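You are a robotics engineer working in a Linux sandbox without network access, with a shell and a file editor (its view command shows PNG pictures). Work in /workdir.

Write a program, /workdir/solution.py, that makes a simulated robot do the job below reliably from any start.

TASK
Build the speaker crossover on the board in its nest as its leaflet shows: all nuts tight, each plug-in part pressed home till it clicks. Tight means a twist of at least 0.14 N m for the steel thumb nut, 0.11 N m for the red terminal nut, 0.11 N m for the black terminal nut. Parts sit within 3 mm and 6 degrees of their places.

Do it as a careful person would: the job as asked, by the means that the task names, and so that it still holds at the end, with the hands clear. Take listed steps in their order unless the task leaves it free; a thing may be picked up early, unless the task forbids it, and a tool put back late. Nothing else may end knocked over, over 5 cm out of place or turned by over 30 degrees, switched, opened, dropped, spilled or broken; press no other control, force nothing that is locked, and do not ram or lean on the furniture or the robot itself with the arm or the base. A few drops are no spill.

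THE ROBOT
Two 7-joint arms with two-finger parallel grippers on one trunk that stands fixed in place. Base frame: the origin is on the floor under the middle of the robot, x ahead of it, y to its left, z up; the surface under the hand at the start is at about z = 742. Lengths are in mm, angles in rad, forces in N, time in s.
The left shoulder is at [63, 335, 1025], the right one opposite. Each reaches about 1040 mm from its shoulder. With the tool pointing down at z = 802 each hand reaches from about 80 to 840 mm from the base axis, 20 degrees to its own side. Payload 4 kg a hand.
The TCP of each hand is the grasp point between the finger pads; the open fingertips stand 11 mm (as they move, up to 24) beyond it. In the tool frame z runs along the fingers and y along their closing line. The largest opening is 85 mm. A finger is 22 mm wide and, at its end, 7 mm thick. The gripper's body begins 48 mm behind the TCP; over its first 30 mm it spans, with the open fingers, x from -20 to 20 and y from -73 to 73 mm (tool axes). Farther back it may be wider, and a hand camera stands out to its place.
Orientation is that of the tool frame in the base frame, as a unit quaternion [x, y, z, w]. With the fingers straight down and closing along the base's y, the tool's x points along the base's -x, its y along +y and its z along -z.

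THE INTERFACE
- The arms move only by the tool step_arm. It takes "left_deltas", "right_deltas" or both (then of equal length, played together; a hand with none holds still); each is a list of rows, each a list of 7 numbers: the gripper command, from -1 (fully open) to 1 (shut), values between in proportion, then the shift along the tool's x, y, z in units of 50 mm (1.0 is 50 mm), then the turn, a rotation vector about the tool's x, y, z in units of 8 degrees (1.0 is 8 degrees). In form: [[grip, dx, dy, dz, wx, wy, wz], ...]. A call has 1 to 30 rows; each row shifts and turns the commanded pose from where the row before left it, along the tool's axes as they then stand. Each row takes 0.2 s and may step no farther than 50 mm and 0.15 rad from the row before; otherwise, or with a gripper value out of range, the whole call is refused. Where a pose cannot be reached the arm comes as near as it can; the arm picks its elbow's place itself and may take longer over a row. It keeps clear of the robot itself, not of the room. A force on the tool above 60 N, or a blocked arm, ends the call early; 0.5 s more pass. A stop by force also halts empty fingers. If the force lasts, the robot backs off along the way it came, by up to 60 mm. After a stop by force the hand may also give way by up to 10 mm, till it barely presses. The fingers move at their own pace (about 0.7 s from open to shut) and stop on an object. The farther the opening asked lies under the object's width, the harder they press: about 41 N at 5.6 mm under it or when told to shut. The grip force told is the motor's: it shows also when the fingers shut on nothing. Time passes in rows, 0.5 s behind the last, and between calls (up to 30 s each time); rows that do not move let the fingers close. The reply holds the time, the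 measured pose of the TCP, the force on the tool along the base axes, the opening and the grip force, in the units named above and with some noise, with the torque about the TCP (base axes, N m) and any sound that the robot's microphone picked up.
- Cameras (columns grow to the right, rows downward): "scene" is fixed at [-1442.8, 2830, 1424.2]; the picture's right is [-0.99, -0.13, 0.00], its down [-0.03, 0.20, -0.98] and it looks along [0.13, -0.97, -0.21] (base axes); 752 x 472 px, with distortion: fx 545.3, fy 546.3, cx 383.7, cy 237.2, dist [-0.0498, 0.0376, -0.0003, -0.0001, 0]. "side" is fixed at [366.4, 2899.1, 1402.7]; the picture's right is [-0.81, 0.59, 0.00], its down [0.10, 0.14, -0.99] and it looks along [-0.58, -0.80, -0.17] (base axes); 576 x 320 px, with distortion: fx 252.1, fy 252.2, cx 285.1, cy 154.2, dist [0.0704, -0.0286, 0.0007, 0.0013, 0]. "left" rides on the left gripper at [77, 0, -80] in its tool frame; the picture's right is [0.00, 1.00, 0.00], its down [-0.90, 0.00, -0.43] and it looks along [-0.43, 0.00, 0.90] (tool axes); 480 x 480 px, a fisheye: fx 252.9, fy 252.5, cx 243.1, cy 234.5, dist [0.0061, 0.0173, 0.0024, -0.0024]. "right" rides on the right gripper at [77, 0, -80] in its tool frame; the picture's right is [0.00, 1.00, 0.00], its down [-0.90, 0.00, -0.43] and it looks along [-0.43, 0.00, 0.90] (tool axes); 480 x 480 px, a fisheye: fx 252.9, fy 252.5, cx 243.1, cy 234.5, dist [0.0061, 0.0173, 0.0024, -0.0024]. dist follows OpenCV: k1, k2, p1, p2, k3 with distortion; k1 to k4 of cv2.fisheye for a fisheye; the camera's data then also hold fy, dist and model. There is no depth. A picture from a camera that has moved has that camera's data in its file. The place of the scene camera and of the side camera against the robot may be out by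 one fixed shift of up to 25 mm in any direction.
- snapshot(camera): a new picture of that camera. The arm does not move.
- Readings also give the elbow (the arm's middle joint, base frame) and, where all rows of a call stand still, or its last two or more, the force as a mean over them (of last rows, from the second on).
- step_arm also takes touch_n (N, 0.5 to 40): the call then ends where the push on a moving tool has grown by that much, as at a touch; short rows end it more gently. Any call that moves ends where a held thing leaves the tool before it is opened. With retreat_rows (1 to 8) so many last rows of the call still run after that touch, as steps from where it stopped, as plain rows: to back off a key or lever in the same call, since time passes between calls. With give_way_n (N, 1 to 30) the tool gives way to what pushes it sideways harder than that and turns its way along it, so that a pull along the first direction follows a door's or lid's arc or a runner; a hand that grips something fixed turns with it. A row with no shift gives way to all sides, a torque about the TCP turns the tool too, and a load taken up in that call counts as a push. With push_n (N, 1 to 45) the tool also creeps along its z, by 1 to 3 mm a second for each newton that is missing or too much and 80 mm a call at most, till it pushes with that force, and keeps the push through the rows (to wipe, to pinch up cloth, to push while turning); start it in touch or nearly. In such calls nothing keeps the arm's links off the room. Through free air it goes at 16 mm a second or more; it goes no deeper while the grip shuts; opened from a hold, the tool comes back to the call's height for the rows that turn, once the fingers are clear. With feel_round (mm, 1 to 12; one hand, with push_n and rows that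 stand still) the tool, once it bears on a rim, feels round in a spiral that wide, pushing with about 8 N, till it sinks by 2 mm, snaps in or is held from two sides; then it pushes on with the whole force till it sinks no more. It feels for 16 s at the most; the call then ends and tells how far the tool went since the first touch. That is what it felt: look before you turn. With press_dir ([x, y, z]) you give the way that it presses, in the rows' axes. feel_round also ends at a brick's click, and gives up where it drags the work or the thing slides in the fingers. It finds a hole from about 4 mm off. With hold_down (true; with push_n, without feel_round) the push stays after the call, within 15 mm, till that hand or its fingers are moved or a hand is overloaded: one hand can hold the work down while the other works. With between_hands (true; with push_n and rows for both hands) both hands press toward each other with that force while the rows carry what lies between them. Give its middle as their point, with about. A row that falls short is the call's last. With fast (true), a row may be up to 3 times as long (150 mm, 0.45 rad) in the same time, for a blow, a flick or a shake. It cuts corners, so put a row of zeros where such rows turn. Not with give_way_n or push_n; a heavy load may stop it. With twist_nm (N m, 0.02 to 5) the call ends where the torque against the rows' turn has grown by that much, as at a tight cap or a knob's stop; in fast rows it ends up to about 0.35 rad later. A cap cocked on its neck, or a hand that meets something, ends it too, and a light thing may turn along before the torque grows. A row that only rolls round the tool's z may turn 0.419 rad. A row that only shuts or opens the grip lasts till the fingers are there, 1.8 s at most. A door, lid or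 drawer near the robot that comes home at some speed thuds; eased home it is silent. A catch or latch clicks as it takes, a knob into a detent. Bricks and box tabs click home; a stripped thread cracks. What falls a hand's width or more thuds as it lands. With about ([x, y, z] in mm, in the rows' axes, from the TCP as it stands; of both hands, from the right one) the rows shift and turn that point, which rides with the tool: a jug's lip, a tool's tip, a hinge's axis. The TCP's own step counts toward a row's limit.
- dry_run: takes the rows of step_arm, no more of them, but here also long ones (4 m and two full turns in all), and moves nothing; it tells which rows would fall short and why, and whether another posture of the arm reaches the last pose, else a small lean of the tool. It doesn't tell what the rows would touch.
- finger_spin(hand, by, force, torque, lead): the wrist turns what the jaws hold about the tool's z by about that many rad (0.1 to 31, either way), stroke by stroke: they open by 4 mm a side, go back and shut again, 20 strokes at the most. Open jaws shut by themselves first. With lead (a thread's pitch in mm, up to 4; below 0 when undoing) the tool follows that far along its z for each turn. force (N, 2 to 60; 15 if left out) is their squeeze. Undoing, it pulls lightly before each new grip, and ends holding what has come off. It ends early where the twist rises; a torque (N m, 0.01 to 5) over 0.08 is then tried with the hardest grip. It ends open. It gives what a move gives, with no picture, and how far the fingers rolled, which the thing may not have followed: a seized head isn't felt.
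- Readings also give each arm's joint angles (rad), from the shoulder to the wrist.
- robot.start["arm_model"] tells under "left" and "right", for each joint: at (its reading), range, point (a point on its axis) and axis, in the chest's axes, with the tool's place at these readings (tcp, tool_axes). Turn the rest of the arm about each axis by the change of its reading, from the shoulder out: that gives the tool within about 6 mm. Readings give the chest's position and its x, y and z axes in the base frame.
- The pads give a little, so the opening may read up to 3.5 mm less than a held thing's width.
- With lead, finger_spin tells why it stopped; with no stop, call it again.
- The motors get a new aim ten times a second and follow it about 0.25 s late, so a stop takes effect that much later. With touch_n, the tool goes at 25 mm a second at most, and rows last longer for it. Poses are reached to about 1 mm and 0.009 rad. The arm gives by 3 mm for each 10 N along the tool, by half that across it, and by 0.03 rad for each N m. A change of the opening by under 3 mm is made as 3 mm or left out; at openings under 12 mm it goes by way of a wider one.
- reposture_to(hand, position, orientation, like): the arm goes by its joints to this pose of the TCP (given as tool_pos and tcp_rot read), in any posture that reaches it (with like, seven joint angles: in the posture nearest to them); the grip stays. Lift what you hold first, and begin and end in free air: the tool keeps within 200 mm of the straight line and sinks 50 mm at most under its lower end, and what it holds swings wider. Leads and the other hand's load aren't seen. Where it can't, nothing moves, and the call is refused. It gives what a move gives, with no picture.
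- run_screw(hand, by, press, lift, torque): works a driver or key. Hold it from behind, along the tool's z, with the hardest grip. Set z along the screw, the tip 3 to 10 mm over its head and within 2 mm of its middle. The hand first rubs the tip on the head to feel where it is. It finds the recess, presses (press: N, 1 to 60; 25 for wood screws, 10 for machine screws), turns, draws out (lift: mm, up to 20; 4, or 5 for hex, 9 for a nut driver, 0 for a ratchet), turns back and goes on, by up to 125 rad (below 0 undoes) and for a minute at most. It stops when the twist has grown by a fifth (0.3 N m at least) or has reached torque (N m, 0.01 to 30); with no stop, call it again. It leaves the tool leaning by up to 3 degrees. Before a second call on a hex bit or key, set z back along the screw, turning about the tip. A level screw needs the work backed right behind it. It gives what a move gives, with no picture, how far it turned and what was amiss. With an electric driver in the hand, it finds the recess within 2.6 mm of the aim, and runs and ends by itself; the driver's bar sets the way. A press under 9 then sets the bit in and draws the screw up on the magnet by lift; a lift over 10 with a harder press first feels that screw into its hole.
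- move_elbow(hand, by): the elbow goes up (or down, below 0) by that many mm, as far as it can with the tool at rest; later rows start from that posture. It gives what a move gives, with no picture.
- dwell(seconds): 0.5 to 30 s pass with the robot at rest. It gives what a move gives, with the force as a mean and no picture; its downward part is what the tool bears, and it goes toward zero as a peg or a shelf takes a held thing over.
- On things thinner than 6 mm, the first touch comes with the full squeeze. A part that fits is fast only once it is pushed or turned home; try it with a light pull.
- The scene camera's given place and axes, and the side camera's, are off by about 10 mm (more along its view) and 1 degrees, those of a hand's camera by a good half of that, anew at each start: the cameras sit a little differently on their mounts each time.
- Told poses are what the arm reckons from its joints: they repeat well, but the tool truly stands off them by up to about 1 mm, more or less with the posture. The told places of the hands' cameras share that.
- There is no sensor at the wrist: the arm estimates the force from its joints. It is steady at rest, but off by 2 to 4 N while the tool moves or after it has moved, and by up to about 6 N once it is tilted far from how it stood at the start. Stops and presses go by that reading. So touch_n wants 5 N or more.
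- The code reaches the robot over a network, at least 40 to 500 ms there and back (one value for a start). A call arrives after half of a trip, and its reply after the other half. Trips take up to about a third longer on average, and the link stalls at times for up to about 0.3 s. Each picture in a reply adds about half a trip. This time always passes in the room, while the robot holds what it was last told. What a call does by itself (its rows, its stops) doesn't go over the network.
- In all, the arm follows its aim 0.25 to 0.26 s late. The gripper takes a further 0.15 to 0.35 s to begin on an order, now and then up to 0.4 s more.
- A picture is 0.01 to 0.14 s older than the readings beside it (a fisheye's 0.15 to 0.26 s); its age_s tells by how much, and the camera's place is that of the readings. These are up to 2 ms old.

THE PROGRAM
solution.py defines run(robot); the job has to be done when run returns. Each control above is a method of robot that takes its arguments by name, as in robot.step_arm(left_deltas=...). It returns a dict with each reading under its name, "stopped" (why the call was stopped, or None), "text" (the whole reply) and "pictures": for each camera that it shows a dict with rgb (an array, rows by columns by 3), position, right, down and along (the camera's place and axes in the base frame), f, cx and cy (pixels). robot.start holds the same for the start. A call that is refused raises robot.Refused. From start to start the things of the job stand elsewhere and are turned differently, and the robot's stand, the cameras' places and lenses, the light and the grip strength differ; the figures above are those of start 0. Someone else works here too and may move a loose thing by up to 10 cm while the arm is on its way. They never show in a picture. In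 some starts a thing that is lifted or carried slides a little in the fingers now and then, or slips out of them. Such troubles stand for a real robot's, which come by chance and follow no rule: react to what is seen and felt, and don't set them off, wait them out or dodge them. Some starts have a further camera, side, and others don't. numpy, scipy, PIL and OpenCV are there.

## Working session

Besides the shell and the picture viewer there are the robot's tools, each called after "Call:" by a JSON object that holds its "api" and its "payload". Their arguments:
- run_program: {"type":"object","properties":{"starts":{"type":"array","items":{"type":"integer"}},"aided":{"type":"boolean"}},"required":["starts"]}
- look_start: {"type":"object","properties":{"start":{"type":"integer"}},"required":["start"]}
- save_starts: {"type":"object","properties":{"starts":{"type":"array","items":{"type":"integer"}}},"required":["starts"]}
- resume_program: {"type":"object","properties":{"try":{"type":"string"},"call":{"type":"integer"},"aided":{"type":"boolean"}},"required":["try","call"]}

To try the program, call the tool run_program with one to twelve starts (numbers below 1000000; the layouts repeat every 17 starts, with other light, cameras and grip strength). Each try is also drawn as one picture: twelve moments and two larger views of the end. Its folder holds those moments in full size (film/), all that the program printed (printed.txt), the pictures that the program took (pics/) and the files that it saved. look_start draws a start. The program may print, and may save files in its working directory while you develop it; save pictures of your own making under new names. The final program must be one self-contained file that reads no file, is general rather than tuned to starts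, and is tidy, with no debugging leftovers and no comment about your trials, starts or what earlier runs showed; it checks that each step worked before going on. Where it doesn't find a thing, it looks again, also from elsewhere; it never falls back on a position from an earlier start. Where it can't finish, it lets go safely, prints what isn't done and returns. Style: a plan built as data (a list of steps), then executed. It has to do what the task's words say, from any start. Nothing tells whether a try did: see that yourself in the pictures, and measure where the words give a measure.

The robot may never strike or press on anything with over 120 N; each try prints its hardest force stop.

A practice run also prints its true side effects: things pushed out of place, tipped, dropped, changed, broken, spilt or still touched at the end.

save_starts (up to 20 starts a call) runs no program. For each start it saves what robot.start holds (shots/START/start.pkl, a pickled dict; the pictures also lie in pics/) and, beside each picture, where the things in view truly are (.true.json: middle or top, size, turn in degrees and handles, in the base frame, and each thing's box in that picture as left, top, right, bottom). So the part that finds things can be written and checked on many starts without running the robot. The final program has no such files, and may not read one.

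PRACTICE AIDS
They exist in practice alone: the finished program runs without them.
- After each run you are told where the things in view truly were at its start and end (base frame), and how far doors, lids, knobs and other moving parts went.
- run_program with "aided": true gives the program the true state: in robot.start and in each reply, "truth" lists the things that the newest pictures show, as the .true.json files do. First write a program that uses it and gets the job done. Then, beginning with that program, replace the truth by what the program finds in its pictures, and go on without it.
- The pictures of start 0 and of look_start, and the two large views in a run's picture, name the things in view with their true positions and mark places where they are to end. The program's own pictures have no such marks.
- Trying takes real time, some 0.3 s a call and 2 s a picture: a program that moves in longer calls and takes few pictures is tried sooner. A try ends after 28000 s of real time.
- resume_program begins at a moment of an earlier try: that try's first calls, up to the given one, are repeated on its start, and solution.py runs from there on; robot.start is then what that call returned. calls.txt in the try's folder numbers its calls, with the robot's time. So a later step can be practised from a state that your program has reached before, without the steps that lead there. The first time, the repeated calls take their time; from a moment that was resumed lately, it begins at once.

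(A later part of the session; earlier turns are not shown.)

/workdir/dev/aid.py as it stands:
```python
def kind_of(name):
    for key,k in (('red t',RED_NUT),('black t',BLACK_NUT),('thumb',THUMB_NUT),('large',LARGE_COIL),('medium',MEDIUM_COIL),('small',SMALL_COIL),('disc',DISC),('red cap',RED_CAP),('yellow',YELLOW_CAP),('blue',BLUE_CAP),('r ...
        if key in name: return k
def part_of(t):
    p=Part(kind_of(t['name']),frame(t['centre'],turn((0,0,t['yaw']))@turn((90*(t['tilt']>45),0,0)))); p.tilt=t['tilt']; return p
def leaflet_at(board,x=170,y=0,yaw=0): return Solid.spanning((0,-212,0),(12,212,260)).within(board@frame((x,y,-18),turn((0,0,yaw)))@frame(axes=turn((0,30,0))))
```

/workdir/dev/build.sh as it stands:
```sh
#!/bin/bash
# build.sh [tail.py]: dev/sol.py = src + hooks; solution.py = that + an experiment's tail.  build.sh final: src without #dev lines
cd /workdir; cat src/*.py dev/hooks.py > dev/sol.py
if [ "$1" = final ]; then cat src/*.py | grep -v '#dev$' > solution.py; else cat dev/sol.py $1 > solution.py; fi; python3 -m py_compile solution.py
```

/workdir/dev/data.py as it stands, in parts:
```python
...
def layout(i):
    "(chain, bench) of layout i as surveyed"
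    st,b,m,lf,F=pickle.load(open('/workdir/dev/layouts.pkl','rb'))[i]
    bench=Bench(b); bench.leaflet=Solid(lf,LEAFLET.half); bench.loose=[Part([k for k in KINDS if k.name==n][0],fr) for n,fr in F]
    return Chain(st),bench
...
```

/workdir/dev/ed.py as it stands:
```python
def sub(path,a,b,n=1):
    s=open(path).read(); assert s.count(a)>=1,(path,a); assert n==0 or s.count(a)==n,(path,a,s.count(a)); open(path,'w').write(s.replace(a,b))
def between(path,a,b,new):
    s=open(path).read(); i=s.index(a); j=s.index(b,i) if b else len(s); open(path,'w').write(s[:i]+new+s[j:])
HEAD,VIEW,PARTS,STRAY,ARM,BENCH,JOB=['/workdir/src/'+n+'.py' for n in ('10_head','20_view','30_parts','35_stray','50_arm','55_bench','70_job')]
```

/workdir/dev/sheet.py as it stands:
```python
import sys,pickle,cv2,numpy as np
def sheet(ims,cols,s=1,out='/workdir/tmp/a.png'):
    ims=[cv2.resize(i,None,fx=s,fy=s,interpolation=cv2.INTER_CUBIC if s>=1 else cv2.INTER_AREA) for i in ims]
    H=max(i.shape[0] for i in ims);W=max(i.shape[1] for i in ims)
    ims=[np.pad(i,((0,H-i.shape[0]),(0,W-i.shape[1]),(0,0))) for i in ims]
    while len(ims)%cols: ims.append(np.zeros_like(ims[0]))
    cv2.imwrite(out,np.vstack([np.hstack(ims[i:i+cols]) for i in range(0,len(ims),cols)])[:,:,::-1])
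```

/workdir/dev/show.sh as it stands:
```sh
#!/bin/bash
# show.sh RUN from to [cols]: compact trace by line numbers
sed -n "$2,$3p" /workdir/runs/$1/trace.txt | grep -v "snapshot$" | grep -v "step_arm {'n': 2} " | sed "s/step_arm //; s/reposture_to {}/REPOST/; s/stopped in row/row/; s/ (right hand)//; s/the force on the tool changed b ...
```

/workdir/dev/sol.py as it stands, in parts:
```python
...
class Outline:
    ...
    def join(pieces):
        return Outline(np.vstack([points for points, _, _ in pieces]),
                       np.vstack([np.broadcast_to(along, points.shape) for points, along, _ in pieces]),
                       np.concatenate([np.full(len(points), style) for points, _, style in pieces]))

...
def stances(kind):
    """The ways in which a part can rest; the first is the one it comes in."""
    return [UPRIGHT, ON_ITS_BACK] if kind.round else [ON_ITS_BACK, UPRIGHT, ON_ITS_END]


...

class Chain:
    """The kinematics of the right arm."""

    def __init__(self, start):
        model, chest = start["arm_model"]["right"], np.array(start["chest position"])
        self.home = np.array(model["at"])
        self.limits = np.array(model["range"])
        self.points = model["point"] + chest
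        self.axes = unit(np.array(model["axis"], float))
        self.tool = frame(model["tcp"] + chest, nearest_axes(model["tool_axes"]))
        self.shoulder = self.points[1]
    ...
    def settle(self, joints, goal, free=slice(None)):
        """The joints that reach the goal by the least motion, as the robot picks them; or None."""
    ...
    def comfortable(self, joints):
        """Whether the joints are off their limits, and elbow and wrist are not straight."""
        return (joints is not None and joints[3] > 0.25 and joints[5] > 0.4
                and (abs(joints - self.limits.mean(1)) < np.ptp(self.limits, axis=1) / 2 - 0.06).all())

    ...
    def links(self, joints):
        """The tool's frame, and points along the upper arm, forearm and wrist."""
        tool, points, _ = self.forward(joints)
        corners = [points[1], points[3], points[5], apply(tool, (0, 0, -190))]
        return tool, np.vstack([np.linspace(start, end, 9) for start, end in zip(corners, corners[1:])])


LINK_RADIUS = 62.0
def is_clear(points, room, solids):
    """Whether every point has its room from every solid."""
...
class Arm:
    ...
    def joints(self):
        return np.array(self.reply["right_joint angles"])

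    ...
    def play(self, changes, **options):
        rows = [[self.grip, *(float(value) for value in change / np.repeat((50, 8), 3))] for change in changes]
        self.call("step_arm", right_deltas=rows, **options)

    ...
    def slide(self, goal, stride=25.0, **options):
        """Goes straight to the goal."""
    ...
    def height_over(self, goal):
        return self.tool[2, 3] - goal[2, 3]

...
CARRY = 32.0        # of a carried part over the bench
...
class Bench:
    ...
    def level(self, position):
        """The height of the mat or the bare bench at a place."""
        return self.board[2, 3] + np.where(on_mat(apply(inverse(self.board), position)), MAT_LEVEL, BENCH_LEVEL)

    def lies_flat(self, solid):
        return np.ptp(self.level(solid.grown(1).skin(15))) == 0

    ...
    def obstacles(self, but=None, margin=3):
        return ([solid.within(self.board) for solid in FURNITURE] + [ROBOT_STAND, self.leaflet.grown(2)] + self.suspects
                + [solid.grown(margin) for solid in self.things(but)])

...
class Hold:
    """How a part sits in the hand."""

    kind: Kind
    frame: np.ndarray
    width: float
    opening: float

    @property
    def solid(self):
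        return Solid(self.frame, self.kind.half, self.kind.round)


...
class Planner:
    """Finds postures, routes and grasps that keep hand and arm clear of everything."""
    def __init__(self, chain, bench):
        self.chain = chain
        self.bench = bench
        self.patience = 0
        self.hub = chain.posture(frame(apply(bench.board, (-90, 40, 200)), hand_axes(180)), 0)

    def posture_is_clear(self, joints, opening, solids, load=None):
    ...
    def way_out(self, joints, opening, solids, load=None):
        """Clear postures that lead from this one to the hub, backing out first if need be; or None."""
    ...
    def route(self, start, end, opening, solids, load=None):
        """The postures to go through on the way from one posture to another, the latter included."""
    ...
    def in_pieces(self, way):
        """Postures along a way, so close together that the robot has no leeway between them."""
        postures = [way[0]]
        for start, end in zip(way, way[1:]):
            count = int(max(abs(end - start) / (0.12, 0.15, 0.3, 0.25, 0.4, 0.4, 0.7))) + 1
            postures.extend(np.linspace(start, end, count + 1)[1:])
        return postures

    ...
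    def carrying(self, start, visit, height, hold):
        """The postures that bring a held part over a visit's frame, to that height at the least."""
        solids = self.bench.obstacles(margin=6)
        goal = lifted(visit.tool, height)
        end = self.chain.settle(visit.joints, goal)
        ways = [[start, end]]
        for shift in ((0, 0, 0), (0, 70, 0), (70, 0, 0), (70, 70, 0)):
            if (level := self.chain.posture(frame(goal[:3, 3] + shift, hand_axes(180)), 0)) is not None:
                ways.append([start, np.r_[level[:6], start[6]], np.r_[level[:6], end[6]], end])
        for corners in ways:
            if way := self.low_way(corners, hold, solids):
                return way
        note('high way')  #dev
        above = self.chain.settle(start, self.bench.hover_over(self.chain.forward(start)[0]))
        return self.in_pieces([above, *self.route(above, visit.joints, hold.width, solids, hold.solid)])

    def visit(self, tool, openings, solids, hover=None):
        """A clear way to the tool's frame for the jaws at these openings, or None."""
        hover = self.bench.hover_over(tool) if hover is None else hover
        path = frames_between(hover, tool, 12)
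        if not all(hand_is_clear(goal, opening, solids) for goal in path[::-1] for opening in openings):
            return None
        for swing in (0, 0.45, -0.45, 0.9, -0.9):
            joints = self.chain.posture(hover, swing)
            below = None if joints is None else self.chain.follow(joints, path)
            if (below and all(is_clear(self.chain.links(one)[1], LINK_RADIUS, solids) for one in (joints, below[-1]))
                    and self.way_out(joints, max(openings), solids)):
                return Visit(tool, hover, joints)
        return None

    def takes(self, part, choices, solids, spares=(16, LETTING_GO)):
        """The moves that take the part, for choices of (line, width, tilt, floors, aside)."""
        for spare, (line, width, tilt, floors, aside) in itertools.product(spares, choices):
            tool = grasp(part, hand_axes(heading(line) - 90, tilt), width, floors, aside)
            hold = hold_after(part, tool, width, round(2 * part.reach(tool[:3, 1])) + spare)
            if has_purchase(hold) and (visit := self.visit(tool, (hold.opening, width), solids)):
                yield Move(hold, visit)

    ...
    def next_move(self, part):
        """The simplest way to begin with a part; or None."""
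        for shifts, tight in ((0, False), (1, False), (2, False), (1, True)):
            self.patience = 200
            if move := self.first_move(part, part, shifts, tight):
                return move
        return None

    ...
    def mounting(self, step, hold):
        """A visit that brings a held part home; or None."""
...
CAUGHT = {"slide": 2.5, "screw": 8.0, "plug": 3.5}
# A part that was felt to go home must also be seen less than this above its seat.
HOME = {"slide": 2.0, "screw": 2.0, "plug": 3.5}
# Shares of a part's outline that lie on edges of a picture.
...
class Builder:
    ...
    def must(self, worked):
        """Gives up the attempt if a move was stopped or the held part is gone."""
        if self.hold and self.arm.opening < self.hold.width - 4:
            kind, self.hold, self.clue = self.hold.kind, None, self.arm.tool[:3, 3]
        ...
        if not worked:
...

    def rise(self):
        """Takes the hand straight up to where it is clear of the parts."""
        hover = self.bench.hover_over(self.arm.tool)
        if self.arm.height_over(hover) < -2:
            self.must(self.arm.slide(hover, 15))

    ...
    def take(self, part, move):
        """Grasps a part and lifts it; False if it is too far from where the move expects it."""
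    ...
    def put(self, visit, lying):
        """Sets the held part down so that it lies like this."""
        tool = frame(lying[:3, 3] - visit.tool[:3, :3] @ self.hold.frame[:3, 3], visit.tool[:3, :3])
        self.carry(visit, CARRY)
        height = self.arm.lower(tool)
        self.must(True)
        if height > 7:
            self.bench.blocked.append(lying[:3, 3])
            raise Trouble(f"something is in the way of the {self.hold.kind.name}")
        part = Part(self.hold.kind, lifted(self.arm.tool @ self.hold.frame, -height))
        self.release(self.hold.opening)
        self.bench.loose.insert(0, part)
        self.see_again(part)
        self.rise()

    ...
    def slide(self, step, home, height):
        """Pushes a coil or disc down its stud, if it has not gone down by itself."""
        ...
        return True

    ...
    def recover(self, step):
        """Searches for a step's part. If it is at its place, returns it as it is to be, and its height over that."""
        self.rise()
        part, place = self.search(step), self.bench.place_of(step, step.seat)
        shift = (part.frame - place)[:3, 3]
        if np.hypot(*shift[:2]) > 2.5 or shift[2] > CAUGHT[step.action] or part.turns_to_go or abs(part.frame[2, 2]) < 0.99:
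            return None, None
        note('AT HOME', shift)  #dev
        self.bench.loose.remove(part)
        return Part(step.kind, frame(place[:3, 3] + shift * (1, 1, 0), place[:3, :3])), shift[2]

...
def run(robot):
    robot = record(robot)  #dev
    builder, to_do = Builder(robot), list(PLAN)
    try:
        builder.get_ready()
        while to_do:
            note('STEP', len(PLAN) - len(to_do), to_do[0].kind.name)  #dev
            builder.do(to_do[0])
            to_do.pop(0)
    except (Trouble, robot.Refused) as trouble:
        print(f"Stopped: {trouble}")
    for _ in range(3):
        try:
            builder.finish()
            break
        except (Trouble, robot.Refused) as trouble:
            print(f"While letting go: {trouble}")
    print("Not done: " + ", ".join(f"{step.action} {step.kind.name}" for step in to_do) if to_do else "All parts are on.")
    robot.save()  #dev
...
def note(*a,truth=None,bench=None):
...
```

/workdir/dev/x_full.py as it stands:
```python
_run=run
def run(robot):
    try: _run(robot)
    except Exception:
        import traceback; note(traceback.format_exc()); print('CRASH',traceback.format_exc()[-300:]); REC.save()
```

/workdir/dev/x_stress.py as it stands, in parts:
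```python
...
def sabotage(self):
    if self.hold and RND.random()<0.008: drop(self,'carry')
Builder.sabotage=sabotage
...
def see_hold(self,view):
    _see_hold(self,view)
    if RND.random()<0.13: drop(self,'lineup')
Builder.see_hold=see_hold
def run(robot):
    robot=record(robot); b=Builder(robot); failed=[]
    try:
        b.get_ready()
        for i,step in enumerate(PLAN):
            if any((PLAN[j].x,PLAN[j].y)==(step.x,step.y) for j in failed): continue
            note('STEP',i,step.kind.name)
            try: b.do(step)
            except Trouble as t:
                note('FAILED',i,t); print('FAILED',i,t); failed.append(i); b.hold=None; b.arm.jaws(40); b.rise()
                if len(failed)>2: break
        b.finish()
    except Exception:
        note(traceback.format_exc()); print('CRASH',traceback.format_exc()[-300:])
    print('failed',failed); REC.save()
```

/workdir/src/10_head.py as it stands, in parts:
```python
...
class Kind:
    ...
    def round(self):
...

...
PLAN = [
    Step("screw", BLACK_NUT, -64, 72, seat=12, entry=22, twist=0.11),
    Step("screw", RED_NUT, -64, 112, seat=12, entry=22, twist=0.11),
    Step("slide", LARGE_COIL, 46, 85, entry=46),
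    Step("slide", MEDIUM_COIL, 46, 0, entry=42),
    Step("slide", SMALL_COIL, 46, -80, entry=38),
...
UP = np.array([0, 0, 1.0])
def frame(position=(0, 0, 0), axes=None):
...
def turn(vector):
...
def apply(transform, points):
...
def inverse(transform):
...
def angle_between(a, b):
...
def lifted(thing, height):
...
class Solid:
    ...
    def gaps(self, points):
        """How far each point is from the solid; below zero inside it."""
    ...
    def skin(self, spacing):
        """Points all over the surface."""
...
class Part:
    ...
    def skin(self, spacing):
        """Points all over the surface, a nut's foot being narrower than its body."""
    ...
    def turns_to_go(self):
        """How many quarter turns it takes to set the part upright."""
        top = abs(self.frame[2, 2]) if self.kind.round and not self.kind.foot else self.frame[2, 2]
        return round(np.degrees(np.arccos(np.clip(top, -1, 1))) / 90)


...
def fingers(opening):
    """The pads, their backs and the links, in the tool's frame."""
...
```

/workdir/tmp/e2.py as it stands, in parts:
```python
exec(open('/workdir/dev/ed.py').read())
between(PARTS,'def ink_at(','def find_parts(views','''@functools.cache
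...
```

```bash
cd /workdir; a=$(grep -n "STEP 18" runs/015_start561/trace.txt | cut -d: -f1); b=$(grep -n "STEP 19" runs/015_start561/trace.txt | cut -d: -f1); dev/show.sh 015_start561 $((a+50)) $b 210 | grep -v REPOST; echo; a=$(grep -n "STEP 18" runs/015_start562/trace.txt | cut -d: -f1); b=$(grep -n "STEP 19" runs/015_start562/trace.txt | cut -d: -f1); dev/show.sh 015_start562 $((a+50)) $b 210 | grep -E "mounted|pressed|set on|local"; grep -h "mounted" runs/015_start*/trace.txt | awk '{gsub(/[\[\]]/," "); print}' | python3 -c "
import sys,numpy as np
A=np.array([[float(x) for x in l.split()[1:8]] for l in sys.stdin]); print(len(A)); print(np.sort(A[:,2])[-15:]); print(np.sort(A[:,6])[:15])"
```

```text
   hold 0.1 0.0 1.11 0.94 ERR [  81.8 -141.5   51.6]
   local [ 0.3   0.2   0.48  0.    0.   -0.14] 0.98 131
#1534 t3783.9 {n: 4,touch_n: 10} [506.7,-434.1,808.5] F[0.5,0.5,1.8] wid=12.0 gri=41.8  
#1535 t3785.2 {n: 2,touch_n: 10} [507.5,-434.0,805.1] F[-0.4,0.7,1.6] wid=12.0 gri=42.0  
#1536 t3786.4 {n: 2,touch_n: 10} [507.5,-433.9,803.3] F[0.4,0.1,1.2] wid=12.0 gri=41.5  
   lined up [-0.2  -0.3  -7.42  0.32 -0.17  0.44]
#1537 t3787.7 {n: 2,touch_n: 8} [507.1,-434.2,799.5] F[1.5,-0.2,0.1] wid=12.0 gri=42.0  
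#1538 t3789.9 {n: 7,touch_n: 6} [507.2,-433.5,797.0] F[1.4,0.8,1.2] wid=12.0 gri=42.4 row 7: TOUCH 
   set on [-0.6  -0.   -1.12 -0.08  0.4  -0.13]
#1539 t3792.0 {n: 6,push_n: 18} [507.0,-433.4,795.8] F[-2.7,1.4,17.6] wid=12.0 gri=41.8  {heard: snap}
#1540 t3794.2 {n: 6,push_n: 2} [507.1,-433.5,795.8] F[0.2,2.5,1.4] wid=12.0 gri=42.4  
#1541 t3795.6 {n: 1} [506.7,-434.4,795.6] F[0.5,0.6,0.6] wid=20.9 gri=0.1  
#1542 t3797.5 {n: 5} [507.2,-433.8,834.2] F[-0.3,0.3,-1.2] wid=20.9 gri=0.0  
   local [ 0.37 -0.12  0.41  0.    0.    0.  ] 0.93 154
   mounted [0.   0.1  5.2  0.02 0.01 0.24] 0.81 1.02 ERR [  82.4 -141.1   37. ]
   TROUBLE the white resistor is not home
#1545 t3800.8 {n: 3} [507.6,-433.4,864.9] F[-0.6,-0.1,-0.6] wid=20.9 gri=0.1  
#1546 t3801.9 {n: 1} [507.4,-433.4,864.4] F[-0.8,0.0,-0.5] wid=20.9 gri=0.1  
#1548 t3807.0 {n: 16,touch_n: 10} [506.9,-432.9,801.6] F[-1.2,-0.2,0.4] wid=20.9 gri=0.1  
#1549 t3808.1 {n: 1} [507.0,-432.9,801.9] F[-1.2,-0.3,0.6] wid=20.9 gri=0.0  
#1550 t3809.7 {n: 4} [506.8,-433.9,831.5] F[-0.7,-0.4,-1.1] wid=20.9 gri=0.1  
#1551 t3811.2 {n: 1} [506.8,-433.9,831.2] F[-0.7,-0.1,-1.1] wid=0.0 gri=33.9  
#1552 t3812.7 {n: 3,touch_n: 8} [507.3,-433.9,822.6] F[-1.0,-1.2,0.9] wid=0.0 gri=33.7  
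#1553 t3815.3 {n: 7,touch_n: 6} [507.1,-433.8,818.9] F[-1.6,-0.2,1.3] wid=0.0 gri=33.8 row 7: TOUCH 
   on top -0.01
#1554 t3817.3 {n: 6,push_n: 35} [507.2,-433.9,818.8] F[-12.0,1.1,36.1] wid=0.0 gri=31.6  
#1555 t3819.4 {n: 6,push_n: 2} [507.2,-433.9,819.0] F[-1.7,-0.1,1.1] wid=0.0 gri=33.8  
   pressed True 0.09
#1557 t3822.3 {n: 1} [507.0,-433.6,826.2] F[0.5,-0.5,0.4] wid=20.9 gri=0.0  
   local [ 0.59 -0.06  0.38  0.    0.    0.01] 0.92 154
   mounted [ 0.01  0.05  5.66 -0.41  0.25  0.24] 0.78 1.13 ERR [  82.5 -141.    37.4]
   TROUBLE the white resistor is not home
#1561 t3826.9 {n: 3} [507.3,-433.5,864.9] F[-0.7,0.2,-0.5] wid=20.9 gri=0.0  
#1562 t3828.0 {n: 1} [507.1,-433.5,864.4] F[-0.7,0.3,-0.3] wid=20.9 gri=0.1  
#1564 t3833.1 {n: 16,touch_n: 10} [506.4,-432.6,801.9] F[0.9,-0.7,0.6] wid=20.9 gri=0.1  
#1565 t3834.2 {n: 1} [506.4,-432.6,802.3] F[0.9,-0.8,0.4] wid=20.9 gri=0.0  
#1566 t3835.8 {n: 4} [507.8,-434.3,831.3] F[0.6,2.3,-0.7] wid=20.9 gri=0.1  
#1567 t3837.3 {n: 1} [507.9,-434.0,831.2] F[0.8,2.5,-0.7] wid=0.0 gri=33.8  
#1568 t3838.7 {n: 3,touch_n: 8} [507.1,-432.7,822.1] F[0.7,1.0,0.4] wid=0.0 gri=33.2  
#1569 t3841.1 {n: 7,touch_n: 6} [507.4,-433.6,818.7] F[-0.8,0.8,5.5] wid=0.0 gri=31.8  
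#1570 t3842.8 {n: 3,touch_n: 6} [507.2,-433.6,818.7] F[0.5,0.7,1.1] wid=0.0 gri=33.8 row 3: TOUCH 
   on top -0.21
#1571 t3844.8 {n: 6,push_n: 35} [507.4,-433.7,818.5] F[-10.1,3.9,36.3] wid=0.0 gri=31.6  
#1572 t3846.9 {n: 6,push_n: 2} [507.4,-433.8,818.7] F[0.3,0.8,2.9] wid=0.0 gri=31.8  
   pressed True -0.21
#1573 t3848.4 {n: 3} [507.0,-434.5,826.0] F[1.4,0.5,-1.0] wid=0.0 gri=33.8  
#1574 t3849.9 {n: 1} [507.2,-434.5,826.2] F[1.4,0.8,-1.0] wid=20.9 gri=0.1  
   local [ 0.49 -0.32  0.47  0.    0.    0.01] 0.97 154
   mounted [-0.01 -0.11 -0.01 -0.62 -0.2   0.07] 0.72 1.05 ERR [  82.3 -141.2   31.9]
   STEP 19 white resistor

   local [-0.29  0.13  0.06  0.    0.   -0.12] 0.99 138
   set on [-0.96 -0.67 -1.34  0.    0.05  0.06]
   local [-0.05 -0.19 -0.06  0.    0.   -0.07] 0.95 148
   mounted [-0.    0.14  3.72 -0.29 -0.81 -0.15] 0.72 0.92 ERR [-0.6  0.3  3.9]
   pressed True -0.25
   local [-0.05 -0.27 -0.04  0.    0.   -0.11] 0.95 148
   mounted [ 0.03  0.11  0.16 -0.52 -0.68 -0.13] 0.86 0.91 ERR [-0.6  0.1  0.4]
232
[1.4  1.45 1.63 1.67 1.68 1.98 1.99 2.03 2.29 2.32 2.45 3.11 3.72 5.2
 5.66]
[0.52 0.55 0.58 0.62 0.65 0.67 0.68 0.71 0.72 0.72 0.72 0.72 0.72 0.73
 0.74]
```

```bash
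cd /workdir; for f in runs/01[235]_start*/trace.txt; do grep -E "STEP|mounted" $f | awk -v f=$f '/STEP/{s=$0} /mounted/{gsub(/[\[\]]/," "); print s "|" $0 "|" f}'; done | python3 -c "
import sys,numpy as np,collections
np.set_printoptions(precision=2,suppress=True,linewidth=200)
R=collections.defaultdict(list)
for l in sys.stdin:
    s,m,f=l.split('|')
    try: R[' '.join(s.split()[2:])].append([float(x) for x in m.split()[1:8]])
    except Exception: pass
for k,A in R.items():
    A=np.array(A); print(k.ljust(20),len(A),'mean %.2f sd %.2f'%(A[:,2].mean(),A[:,2].std()),np.sort(A[:,2])[-5:],np.sort(A[:,6])[:4])
"
```

```text
black terminal nut   33 mean -1.19 sd 0.37 [-0.89 -0.86 -0.85 -0.57  0.36] [0.34 0.78 0.8  0.81]
red terminal nut     33 mean -1.12 sd 0.25 [-0.83 -0.75 -0.75 -0.71 -0.62] [0.81 0.81 0.81 0.83]
large coil           33 mean -1.13 sd 0.30 [-0.78 -0.78 -0.62 -0.6  -0.54] [0.74 0.76 0.76 0.79]
medium coil          32 mean -1.22 sd 0.46 [-0.63 -0.62 -0.52 -0.42 -0.18] [0.82 0.82 0.84 0.87]
small coil           31 mean -1.30 sd 0.54 [-0.64 -0.54 -0.46 -0.45  0.13] [0.75 0.82 0.84 0.84]
clamp disc           94 mean -0.16 sd 0.41 [0.56 0.57 0.6  0.63 0.84] [0.81 0.83 0.83 0.83]
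steel thumb nut      91 mean -0.99 sd 0.33 [-0.24 -0.18 -0.17 -0.13 -0.12] [0.68 0.68 0.69 0.71]
blue capacitor       60 mean 0.18 sd 0.32 [0.69 0.73 0.76 0.82 0.85] [0.67 0.72 0.74 0.74]
yellow capacitor     30 mean 0.32 sd 0.50 [0.7  0.79 0.9  1.25 2.18] [0.83 0.88 0.88 0.89]
red capacitor        28 mean 0.63 sd 0.78 [1.17 1.5  1.98 2.   2.45] [0.58 0.65 0.65 0.71]
orange HIGH plug     35 mean 0.60 sd 0.84 [2.06 2.19 2.24 2.29 2.32] [0.67 0.81 0.82 0.82]
green LOW plug       29 mean 1.06 sd 0.92 [1.99 2.03 2.32 2.46 2.52] [0.52 0.65 0.78 0.79]
pink fuse            28 mean 0.49 sd 0.62 [1.11 1.16 1.19 1.45 1.46] [0.62 0.68 0.69 0.71]
white resistor       52 mean 0.90 sd 1.13 [1.51 3.11 3.72 5.2  5.66] [0.55 0.67 0.69 0.72]
```

```bash
cd /workdir; grep -h -B9 -A5 MISSED runs/015_start563/trace.txt | tail -42 | grep -v "snapshot$" | sed "s/step_arm //; s/reposture_to {}/REPOST/; s/stopped in row/row/; s/ (right hand)//; s/the force on the tool changed by as much as was asked.*now l\?/TOUCH/; s/too=//; s/con=/F/; s/'//g; s/, /,/g; s/; the commanded.*//; s/{hardest press.*//" | cut -c1-230; grep -h "MISSED" runs/015*/trace.txt
```

```text
#946 t2665.0 {n: 2,touch_n: 10} [555.4,-343.5,800.6] F[0.1,-0.3,1.1] wid=21.9 gri=42.0  
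   lined up [ 0.35  0.35 -7.34 -0.08  0.07  0.03]
#947 t2666.2 {n: 2,touch_n: 8} [555.8,-343.0,797.5] F[0.6,-0.2,1.5] wid=21.9 gri=42.2  
#948 t2668.1 {n: 8,touch_n: 6} [555.4,-342.7,796.7] F[0.4,-0.5,2.0] wid=21.9 gri=41.9 row 5: TOUCH 
#949 t2669.9 {n: 7,touch_n: 6} [555.5,-342.9,796.9] F[0.5,-0.5,1.7] wid=21.9 gri=41.7 row 5: TOUCH 
   MISSED [-0.25  0.25 -3.64 -0.08  0.07  0.03]
#950 t2677.1 {n: 6,push_n: 10,feel_round: 2.5} [552.8,-341.4,794.9] F[1.0,-0.9,2.6] wid=21.9 gri=41.5 row 6: it sank and bears again,or is held from two sides
#951 t2679.2 {n: 6,push_n: 2} [552.7,-341.5,794.9] F[1.0,-0.8,1.4] wid=21.9 gri=41.7  
   set on [-1.66  3.05 -1.64  1.46  0.15  0.2 ]
#952 t2681.2 {n: 6,push_n: 18} [553.3,-341.4,794.3] F[-3.6,-0.8,16.7] wid=21.9 gri=42.2  
#953 t2683.3 {n: 6,push_n: 30} [553.5,-341.8,793.2] F[-5.1,-1.8,28.6] wid=21.9 gri=41.5  {heard: snap}
--
   hold -0.4 -0.0 3.05 0.62 ERR [-0.3 32.1 21.6]
   local [ 0.55  0.01  0.13  0.    0.   -0.  ] 1.0 69
#1390 t3597.8 {n: 4,touch_n: 10} [507.5,-400.2,807.5] F[-2.4,-1.2,2.3] wid=11.9 gri=41.9  
#1391 t3599.1 {n: 2,touch_n: 10} [507.9,-400.3,805.4] F[-2.4,-0.7,1.8] wid=11.9 gri=42.0  
#1392 t3600.3 {n: 2,touch_n: 10} [507.4,-399.7,802.2] F[-2.7,-0.5,2.0] wid=11.9 gri=41.7  
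   lined up [ 0.29 -0.17 -6.56  0.    0.14  0.17]
#1393 t3602.6 {n: 10,touch_n: 6} [507.5,-399.1,799.4] F[-2.3,-0.4,2.7] wid=11.9 gri=41.8 row 7: TOUCH 
#1394 t3604.4 {n: 7,touch_n: 6} [507.6,-399.1,799.3] F[-2.2,-0.5,2.7] wid=11.9 gri=41.6 row 5: TOUCH 
   MISSED [ 0.9   0.03 -3.67 -0.08 -0.1   0.  ]
#1395 t3613.5 {n: 6,push_n: 10,feel_round: 2.5} [505.0,-396.8,796.8] F[-1.5,-0.9,1.9] wid=11.9 gri=41.5 row 6: it sank and bears again,or is held from two sides
#1396 t3615.6 {n: 6,push_n: 2} [505.0,-396.7,796.8] F[-1.5,-1.2,1.9] wid=11.9 gri=41.3  
   set on [ 3.3  -2.57 -1.17 -0.32 -0.67  0.49]
#1397 t3616.9 {n: 2} [506.7,-399.5,815.8] F[-2.3,-0.7,-0.8] wid=11.9 gri=41.7  
#1398 t3618.2 {n: 2} [506.7,-399.5,815.6] F[-2.2,-0.7,-0.8] wid=11.9 gri=41.9  
   hold -0.3 -0.0 2.74 0.81 ERR [ 1.6 31.  20.8]
   local [-0.42  0.56 -0.11  0.    0.   -0.02] 0.99 69
#1400 t3620.6 {n: 4,touch_n: 10} [507.3,-399.3,808.3] F[-1.0,0.4,2.4] wid=11.9 gri=41.7  
#1401 t3621.8 {n: 2,touch_n: 10} [505.9,-399.7,804.3] F[-0.4,0.0,2.7] wid=11.9 gri=41.9  
#1402 t3623.1 {n: 2,touch_n: 10} [507.1,-399.5,802.1] F[-1.4,-0.2,2.4] wid=11.9 gri=42.0  
   lined up [-0.07  0.5  -6.7  -0.16  0.14 -0.42]
#1403 t3625.3 {n: 10,touch_n: 6} [507.3,-399.8,800.4] F[-1.3,-0.3,2.6] wid=11.9 gri=41.7 row 6: TOUCH 
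#1404 t3627.2 {n: 9,touch_n: 6} [507.0,-400.1,800.4] F[-1.3,-0.1,2.3] wid=11.9 gri=42.0 row 5: TOUCH 
   MISSED [-0.66  0.4  -5.   -0.16  0.14  0.15]
#1405 t3644.8 {n: 6,push_n: 10,feel_round: 2.5} [507.2,-397.9,796.6] F[-3.2,2.2,8.5] wid=11.9 gri=41.3  {the right tool went since the first touch: [-0.2,1.9,-3.8]}
#1406 t3646.8 {n: 6,push_n: 2} [506.7,-398.0,796.9] F[-0.5,2.7,1.9] wid=11.9 gri=41.8  
   set on [ 1.45  0.1  -1.51  0.57  0.55 -0.34]
#1407 t3648.9 {n: 6,push_n: 18} [506.7,-397.6,795.4] F[-5.1,4.0,17.5] wid=11.9 gri=41.6  {heard: snap}
#1408 t3650.9 {n: 6,push_n: 2} [506.3,-398.5,795.6] F[-2.0,1.2,4.2] wid=11.9 gri=41.9  
   MISSED [ 0.15  0.52 -3.82  0.32  0.05  0.14]
   MISSED [-0.25  0.25 -3.64 -0.08  0.07  0.03]
   MISSED [ 0.9   0.03 -3.67 -0.08 -0.1   0.  ]
   MISSED [-0.66  0.4  -5.   -0.16  0.14  0.15]
   MISSED [ 0.5   0.28 -3.62 -0.   -0.14  0.14]
   MISSED [ 0.33  0.29 -3.5   0.08  0.41 -0.32]
   MISSED [-0.01  0.44 -4.52 -0.08  0.16  0.1 ]
```

```bash
cd /workdir; cat > tmp/e3.py <<'EOF'
exec(open('/workdir/dev/ed.py').read())
sub(ARM,'joints[3] > 0.25 and joints[5] > 0.4','joints[3] > ELBOW_BARELY_BENT and joints[5] > 0.4')
sub(ARM,'''

class Chain:''','''
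ELBOW_BARELY_BENT, ELBOW_AT_EASE = 0.25, 0.48


class Chain:''')
sub(BENCH,'''        self.patience = 0
''','''        self.patience = 0
        self.least_bend = ELBOW_AT_EASE     # of the elbow, when a part is taken
''')
sub(BENCH,'''    def visit(self, tool, openings, solids, hover=None):''','''    def visit(self, tool, openings, solids, hover=None, least_bend=0):''')
sub(BENCH,'''            if (below and all(is_clear(self.chain.links(one)[1], LINK_RADIUS, solids) for one in (joints, below[-1]))
                    and self.way_out(joints, max(openings), solids)):''','''            if (below and all(one[3] > least_bend and is_clear(self.chain.links(one)[1], LINK_RADIUS, solids)
                              for one in (joints, below[-1]))
                    and self.way_out(joints, max(openings), solids)):''')
sub(BENCH,'(visit := self.visit(tool, (hold.opening, width), solids)):\n                yield Move','(visit := self.visit(tool, (hold.opening, width), solids, least_bend=self.least_bend)):\n                yield Move')
sub(BENCH,'''        for shifts, tight in ((0, False), (1, False), (2, False), (1, True)):
            self.patience = 200
''','''        for shifts, tight, bend in ((0, False, ELBOW_AT_EASE), (1, False, ELBOW_AT_EASE),
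                                    (1, False, ELBOW_BARELY_BENT), (2, False, ELBOW_BARELY_BENT), (1, True, ELBOW_BARELY_BENT)):
            self.patience, self.least_bend = 200, bend
''')
sub(BENCH,'''        return self.in_pieces([above, *self.route(above''','''        above = start if above is None else above
        return self.in_pieces([above, *self.route(above''')
sub(BENCH,'''    opening: float

    @property
    def solid''','''    opening: float
    hindered: bool = False     # whether it has met something early on its way down

    @property
    def solid''')
sub(JOB,'''        if height > 7:
            self.bench.blocked''','''        if height > 7 and not self.hold.hindered:
            self.hold.hindered = True
            self.bench.blocked''')
sub(JOB,'''        """Sets the held part down so that it lies like this."""''','''        """Sets the held part down so that it lies like this. If it touches early at two spots, it hangs low in the fingers."""''')
sub(JOB,'self.must(self.arm.slide(hover, 15))','self.must(self.arm.slide(hover, 15) or self.arm.height_over(hover) > -15)')
sub(JOB,'''# A part that was felt to go home must also be seen less than this above its seat.
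HOME = {"slide": 2.0, "screw": 2.0, "plug": 3.5}''','''# A part that was felt or heard to go home must also be seen less than this above its seat.
HOME = {"slide": 2.0, "screw": 2.0, "plug": 7.0}''')
EOF
python3 tmp/e3.py; dev/build.sh dev/x_full.py; export OMP_NUM_THREADS=1 OPENBLAS_NUM_THREADS=1; cat tmp/t_reach.py; (timeout 560 python3 tmp/plan_all.py 0 1 2 3 4 5 6 7 8 > tmp/p0.txt 2>&1 &  timeout 560 python3 tmp/plan_all.py 9 10 11 12 13 14 15 16 > tmp/p1.txt 2>&1; wait); cat tmp/p0.txt tmp/p1.txt
```

```text
import sys;sys.path.insert(0,'/workdir/dev')
from data import *
from multiprocessing import Pool
import re,os
def cases(no):
    f=f'/workdir/tmp/parts{no}.pkl'
    if os.path.exists(f): return pickle.load(open(f,'rb'))
    S,I=pickle.load(open(f'/workdir/tmp/cases{no}.pkl','rb'))
    with Pool(2) as P: out=P.map(fit,[i for i in I if i[5] or i[4]])
    pickle.dump(out,open(f,'wb')); return out
def fit(s):
    run,n,name,place,t,acc=s; _,_,kind,_,bench=[r for r in records(run) if r[0]==n and r[1]=='inspected'][0]
    p,m=fit_anywhere(last_views(run,n,5),kind,place,bench); return run,n,p.frame,m,t
def one(c):
    run,n,fr,m,t=c; _,_,kind,_,bench=[r for r in records(run) if r[0]==n and r[1]=='inspected'][0]
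    p=Part(kind,fr); p=bench.settled(p) or p; bench.loose.append(p); pl=Planner(Chain(pickle.load(open(f'/workdir/runs/{run}/log.pkl','rb'))[2]),bench); t0=time.time()
    import signal,traceback
    def boom(*a): raise TimeoutError(' '.join(f.name for f in traceback.extract_stack() if 'sol.py' in f.filename)[:150])
    signal.signal(signal.SIGALRM,boom); signal.alarm(int(os.environ.get('T',8)))
    try: mv=pl.next_move(p)
    except TimeoutError as e: return True,f"{run[-3:]} {n} {kind.name[:12]} {apply(inverse(bench.board),fr[:3,3]).round()} tilt={angle_between(fr[:3,2],UP):.0f} SLOW {e} 99s"
    signal.alarm(0)
    tight=mv and mv.hold.opening-2*p.reach(mv.take.tool[:3,1])<7.5
    return (mv is None or tight or not bench.settled(p)),f"{run[-3:]} {n} {kind.name[:12]} {apply(inverse(bench.board),fr[:3,3]).round()} tilt={angle_between(fr[:3,2],UP):.0f} "+('NONE' if mv is None else f"{'TIGHT' if tight else ''} w={mv.hold.width:.0f}/{mv.hold.opening:.0f} at={(mv.hold.frame[:3,3]-(0,0,fingertip(mv.hold.width))).round()} tooltilt={angle_between(mv.take.tool[:3,2],-UP):.0f} put={mv.put is not None and round(angle_between(mv.put.tool[:3,2],-UP))}")+f" {time.time()-t0:.0f}s"
if __name__=='__main__':
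    C=[c for c in cases(sys.argv[1]) if c[3]>0.5]
    C=[c for c in C if len(sys.argv)<3 or f"{c[0][-3:]}:{c[1]}" in sys.argv[2:]]
    with Pool(2) as P: [print(r[1],flush=True) for r in P.imap_unordered(one,C) if r[0] or float(r[1].split()[-1][:-1])>15]
0 1 1 1 1 1 1 1 1 1 1 1 2 3 2 2 2 2 3 2 2 8
1 2 1 1 1 1 1 1 1 1 1 2 3 3 2 3 3 2 2 3 3 20
2 1 2 1 1 2 1 1 1 1 1 1 2 2 2 3 3 3 2 2 3 13
3 1 1 1 1 1 1 1 1 1 1 1 2 3h 2 2 2 3 3 3h 3 13
4 1 1 1 2 1 1 2 2 1 2 1 2 3h 2 3 2 2 2 3 3 26
5 1 1 2 1 1 2 1 1 2 1 1 3 3 2 2 2 2 3 2 2 20
6 1 1 2 1 2 1 1 1 2 1 1 2 2 2 2 3 3 3 3 2 17
7 2 2 1 1 1 1 2 1 2 1 2 2h 3 2 3 3 3 2 2 2 33
8 1 1 1 2 1 1 1 1 1 1 1 3 2 3 3 2 2 3 2 3h 12
mount pieces zmax zmean low cpu . j1 rad [ 5.12 74.38 59.3   1.    0.1   0.   -0.44  1.12] [ 12.   100.14  88.37   1.     0.54   0.     0.01   3.77] -1.2184068653554903
put pieces zmax zmean low cpu . j1 rad [ 7.3  42.42 34.85  0.96  0.22  1.   -0.6   2.78] [ 16.   181.47 128.57   1.     1.27   1.     0.68   6.38] -1.2184068653554903
9 2 1 1 1 1 1 1 1 2 2 2 3 3 3 2 2 2 2 3 2h 20
10 2 2 1 1 1 1 1 1 1 1 1 2 2 2 2 3 3 2 2 2 14
11 1 1 1 1 1 1 1 1 1 1 1 3 3 2 2 3h 3 2 2 3 12
12 2 1 2 2 1 1 1 1 1 1 1 3 2 2 3 2 3 3 3 3 21
13 2 2 1 2 1 1 2 1 2 1 1 3 2 3 2 3 3 2 2 3 20
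14 1 1 1 1 2 1 1 1 1 1 2 2 2 2 2 2 3 2 3 2 13
15 1 1 2 1 1 1 2 1 1 1 1 2 2 3 2 2 2 2 3 3 9
16 1 1 1 1 1 1 2 1 1 1 1 2 2 3 2 2 2 3 2 2 11
mount pieces zmax zmean low cpu . j1 rad [ 5.16 75.05 59.55  1.    0.1   0.   -0.46  1.03] [ 12.   105.17  89.7    1.     0.39   0.     0.01   3.67] -1.213120868872459
put pieces zmax zmean low cpu . j1 rad [ 7.3  37.12 31.55  0.98  0.19  1.   -0.62  2.71] [ 16.   177.54 122.43   1.     1.15   1.     0.57   6.63] -1.213120868872459
```

```bash
cd /workdir; cat > tmp/fuzz.py <<'EOF'
import sys;sys.path.insert(0,'/workdir/dev')
from data import *
import traceback
rng=np.random.default_rng(int(sys.argv[1])); t0=time.time(); N=0; HW=[]
sol.note=lambda *a: HW.append(a)
while time.time()-t0<float(sys.argv[2]):
    r=rng.integers(17); i=rng.integers(20); ch,b=layout(r)
    for step in PLAN[:i]:
        b.loose.remove(next(p for p in b.loose if p.kind is step.kind)); b.done.append(step)
    step=PLAN[i]; part=next(p for p in b.loose if p.kind is step.kind); k=part.kind
    for _ in range(50):
        a=rng.uniform(0,6.28); d=rng.uniform(40,100); axes=turn((0,0,rng.uniform(0,360)))@(part.frame[:3,:3] if rng.random()<0.7 else stances(k)[rng.integers(len(stances(k)))])
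        pos=part.frame[:3,3]+d*np.array([np.cos(a),np.sin(a),0]); pos[2]=b.level(pos)+abs(axes[2])@k.half; p=Part(k,frame(pos,axes))
        if b.lies_flat(p.solid) and min(s.gaps(p.skin(6)).min() for s in b.obstacles(part,0)[2:])>12: break
    else: continue
    b.loose.remove(part); b.loose.insert(0,p); pl=Planner(ch,b); N+=1; where=f"L{r} {k.name} {apply(inverse(b.board),pos).round()} base {pos.round()}"; t1=time.time()
    try:
        for n in range(7):
            mv=pl.next_move(p)
            if mv is None: print('NONE',n,where,round(time.time()-t1),flush=True); break
            b.loose.remove(p)
            tool=frame(p.frame[:3,3]+rng.normal(0,1,3)*(1,1,0),turn((0,0,rng.normal(0,2))))@frame(-p.frame[:3,3])@mv.take.tool
            start=ch.settle(mv.take.joints,lifted(tool,CARRY))
            if start is None: print('unreach',where,mv.take.joints[3],flush=True); start=ch.settle(mv.take.joints,lifted(mv.take.tool,CARRY))
            if not mv.put:
                v=pl.mounting(step,mv.hold)
                if v is None: print('NOMOUNT',where)
                else: pl.carrying(start,v,step.entry-step.seat+15,mv.hold)
                break
            pl.carrying(start,mv.put,CARRY,mv.hold)
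            p=Part(k,mv.put.tool@mv.hold.frame); b.loose.insert(0,p)
        else: print('LOOP',where)
    except Exception: print('EXC',where,traceback.format_exc()[-400:],flush=True)
print(N,'cases',len(HW),'high ways')
EOF
export OMP_NUM_THREADS=1 OPENBLAS_NUM_THREADS=1; (timeout 570 python3 tmp/fuzz.py 1 480 > tmp/p0.txt 2>&1 &  timeout 570 python3 tmp/fuzz.py 2 480 > tmp/p1.txt 2>&1; wait); cat tmp/p0.txt tmp/p1.txt
```

```text
NOMOUNT L15 small coil [141. 214.  -1.] base [ 711. -271.  759.]
NONE 0 L10 steel thumb nut [270.  75. -11.] base [ 841. -359.  750.] 7
NOMOUNT L9 clamp disc [ 34. 224.  -4.] base [ 605. -212.  756.]
NONE 0 L15 black terminal nut [266.  16.  -9.] base [ 836. -470.  751.] 8
NOMOUNT L2 medium coil [ -3. 280.   4.] base [ 566. -154.  764.]
NOMOUNT L4 small coil [-13. 313.  -1.] base [ 557. -122.  758.]
NONE 0 L6 red terminal nut [239. -61.  -9.] base [ 809. -495.  752.] 8
NONE 0 L3 steel thumb nut [277. -23.  -7.] base [ 847. -459.  753.] 2
NOMOUNT L3 clamp disc [-91. 199.  -4.] base [ 479. -236.  756.]
NOMOUNT L0 medium coil [-240.   39.    2.] base [ 329. -396.  762.]
NOMOUNT L11 clamp disc [-161.  310.   -6.] base [ 407. -125.  753.]
NOMOUNT L16 medium coil [-246.  -41.    2.] base [ 324. -476.  763.]
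NONE 0 L12 clamp disc [263. 167. -14.] base [ 833. -318.  746.] 5
NOMOUNT L13 clamp disc [ 75. 266.  -4.] base [ 695. -218.  756.]
NOMOUNT L8 clamp disc [-76. 233.  -4.] base [ 494. -204.  756.]
NONE 0 L9 steel thumb nut [341. 219. -11.] base [ 912. -216.  749.] 7
552 cases 21 high ways
NOMOUNT L13 small coil [-176.  176.   -3.] base [ 444. -309.  757.]
NOMOUNT L15 clamp disc [-214.  203.   -6.] base [ 357. -282.  754.]
NOMOUNT L2 clamp disc [ 58. 306.  -4.] base [ 627. -128.  756.]
NONE 0 L4 steel thumb nut [321. 189. -11.] base [ 891. -246.  748.] 7
NOMOUNT L11 clamp disc [135. 239.  -4.] base [ 704. -195.  755.]
NOMOUNT L15 clamp disc [-180.  142.   -6.] base [ 390. -344.  754.]
NOMOUNT L16 clamp disc [222. 354.  -4.] base [792. -82. 756.]
NONE 0 L5 clamp disc [338. 167.  -4.] base [ 907. -319.  756.] 3
NOMOUNT L12 medium coil [-93. 227.   4.] base [ 477. -258.  764.]
NOMOUNT L2 clamp disc [-40. 269.  -4.] base [ 530. -165.  756.]
NOMOUNT L11 clamp disc [148. 205.  -4.] base [ 717. -230.  755.]
NONE 0 L14 small coil [293. 273.  -9.] base [ 864. -162.  751.] 9
NONE 0 L10 black terminal nut [ 266. -174.   -9.] base [ 836. -608.  752.] 8
NOMOUNT L12 small coil [-27. 231.  -1.] base [ 543. -254.  759.]
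NOMOUNT L9 clamp disc [-182.  391.   -6.] base [389. -44. 754.]
NOMOUNT L10 clamp disc [-186.   62.   -6.] base [ 385. -373.  754.]
NOMOUNT L7 clamp disc [-178.  323.   -6.] base [ 442. -161.  754.]
NOMOUNT L10 medium coil [ 45. 321.   4.] base [ 615. -114.  765.]
NONE 0 L14 small coil [271. 285.  -9.] base [ 841. -150.  751.] 9
NOMOUNT L11 clamp disc [ 45. 183.  -4.] base [ 613. -252.  755.]
NOMOUNT L11 clamp disc [133. 115.  -4.] base [ 702. -320.  755.]
NOMOUNT L4 clamp disc [150. 378.  -4.] base [721. -57. 755.]
NOMOUNT L2 clamp disc [-14. 303.  -4.] base [ 556. -131.  756.]
NOMOUNT L7 clamp disc [-174.  346.   -6.] base [ 446. -139.  754.]
NONE 0 L6 steel thumb nut [299. 212. -11.] base [ 869. -221.  750.] 7
NOMOUNT L10 clamp disc [-266.  145.   -6.] base [ 305. -289.  754.]
554 cases 17 high ways
```

```bash
cd /workdir; cat > tmp/e4.py <<'EOF'
exec(open('/workdir/dev/ed.py').read())
sub(HEAD,'''        top = abs(self.frame[2, 2]) if self.kind.round and not self.kind.foot else self.frame[2, 2]
        return round(np.degrees(np.arccos(np.clip(top, -1, 1))) / 90)''','''        return round(angle_between(self.frame[:3, 2], UP) / 90)''')
sub(JOB,'''or part.turns_to_go or abs(part.frame[2, 2]) < 0.99:''','''or part.frame[2, 2] < 0.99:''')
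sub(JOB,'''    except (Trouble, robot.Refused) as trouble:
        print(f"Stopped: {trouble}")''','''    except Exception as trouble:    # whatever it was, the hand still has to let go safely
        note(__import__('traceback').format_exc())  #dev
        print(f"Stopped: {trouble}")''')
sub(JOB,'''        except (Trouble, robot.Refused) as trouble:
            print(f"While letting go''','''        except Exception as trouble:
            print(f"While letting go''')
EOF
python3 tmp/e4.py; dev/build.sh dev/x_full.py; export OMP_NUM_THREADS=1 OPENBLAS_NUM_THREADS=1; (timeout 570 python3 tmp/fuzz.py 1 400 > tmp/p0.txt 2>&1 &  timeout 570 python3 tmp/fuzz.py 3 400 > tmp/p1.txt 2>&1; wait); cat tmp/p0.txt tmp/p1.txt; cat tmp/mv2.py | head -30
```

```text
NONE 0 L10 steel thumb nut [270.  75. -11.] base [ 841. -359.  750.] 7
NONE 0 L15 black terminal nut [266.  16.  -9.] base [ 836. -470.  751.] 8
NONE 0 L6 red terminal nut [239. -61.  -9.] base [ 809. -495.  752.] 8
NONE 0 L3 steel thumb nut [277. -23.  -7.] base [ 847. -459.  753.] 3
NONE 0 L12 clamp disc [263. 167. -14.] base [ 833. -318.  746.] 5
439 cases 18 high ways
NONE 0 L6 steel thumb nut [284. 224. -11.] base [ 854. -209.  750.] 8
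NONE 0 L3 steel thumb nut [265. -55. -11.] base [ 835. -491.  749.] 7
NONE 0 L6 clamp disc [232.  37. -14.] base [ 802. -397.  747.] 5
NONE 0 L9 steel thumb nut [267. 209. -11.] base [ 838. -226.  749.] 9
NONE 0 L8 medium coil [286. 183.  -7.] base [ 856. -253.  753.] 11
387 cases 12 high ways
import sys;sys.path.insert(0,'/workdir/dev')
from data import *
run=sys.argv[1]; L=log_of(run); seen={}
for n,(name,kw,r) in enumerate(L):
    if name=='snapshot':
        for th in r.get('truth') or []:
            if any(k in th['name'] for k in sys.argv[2:]):
                key=(th['name'],tuple(th['centre']),th['tilt'])
                seen.setdefault(key,[n,n])[1]=n
for k,v in seen.items(): print(k,v)
```

```bash
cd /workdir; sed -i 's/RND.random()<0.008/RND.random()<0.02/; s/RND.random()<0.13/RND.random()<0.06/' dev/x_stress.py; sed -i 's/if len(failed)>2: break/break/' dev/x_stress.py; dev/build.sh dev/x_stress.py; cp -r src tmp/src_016
```

```text
(no output)
```

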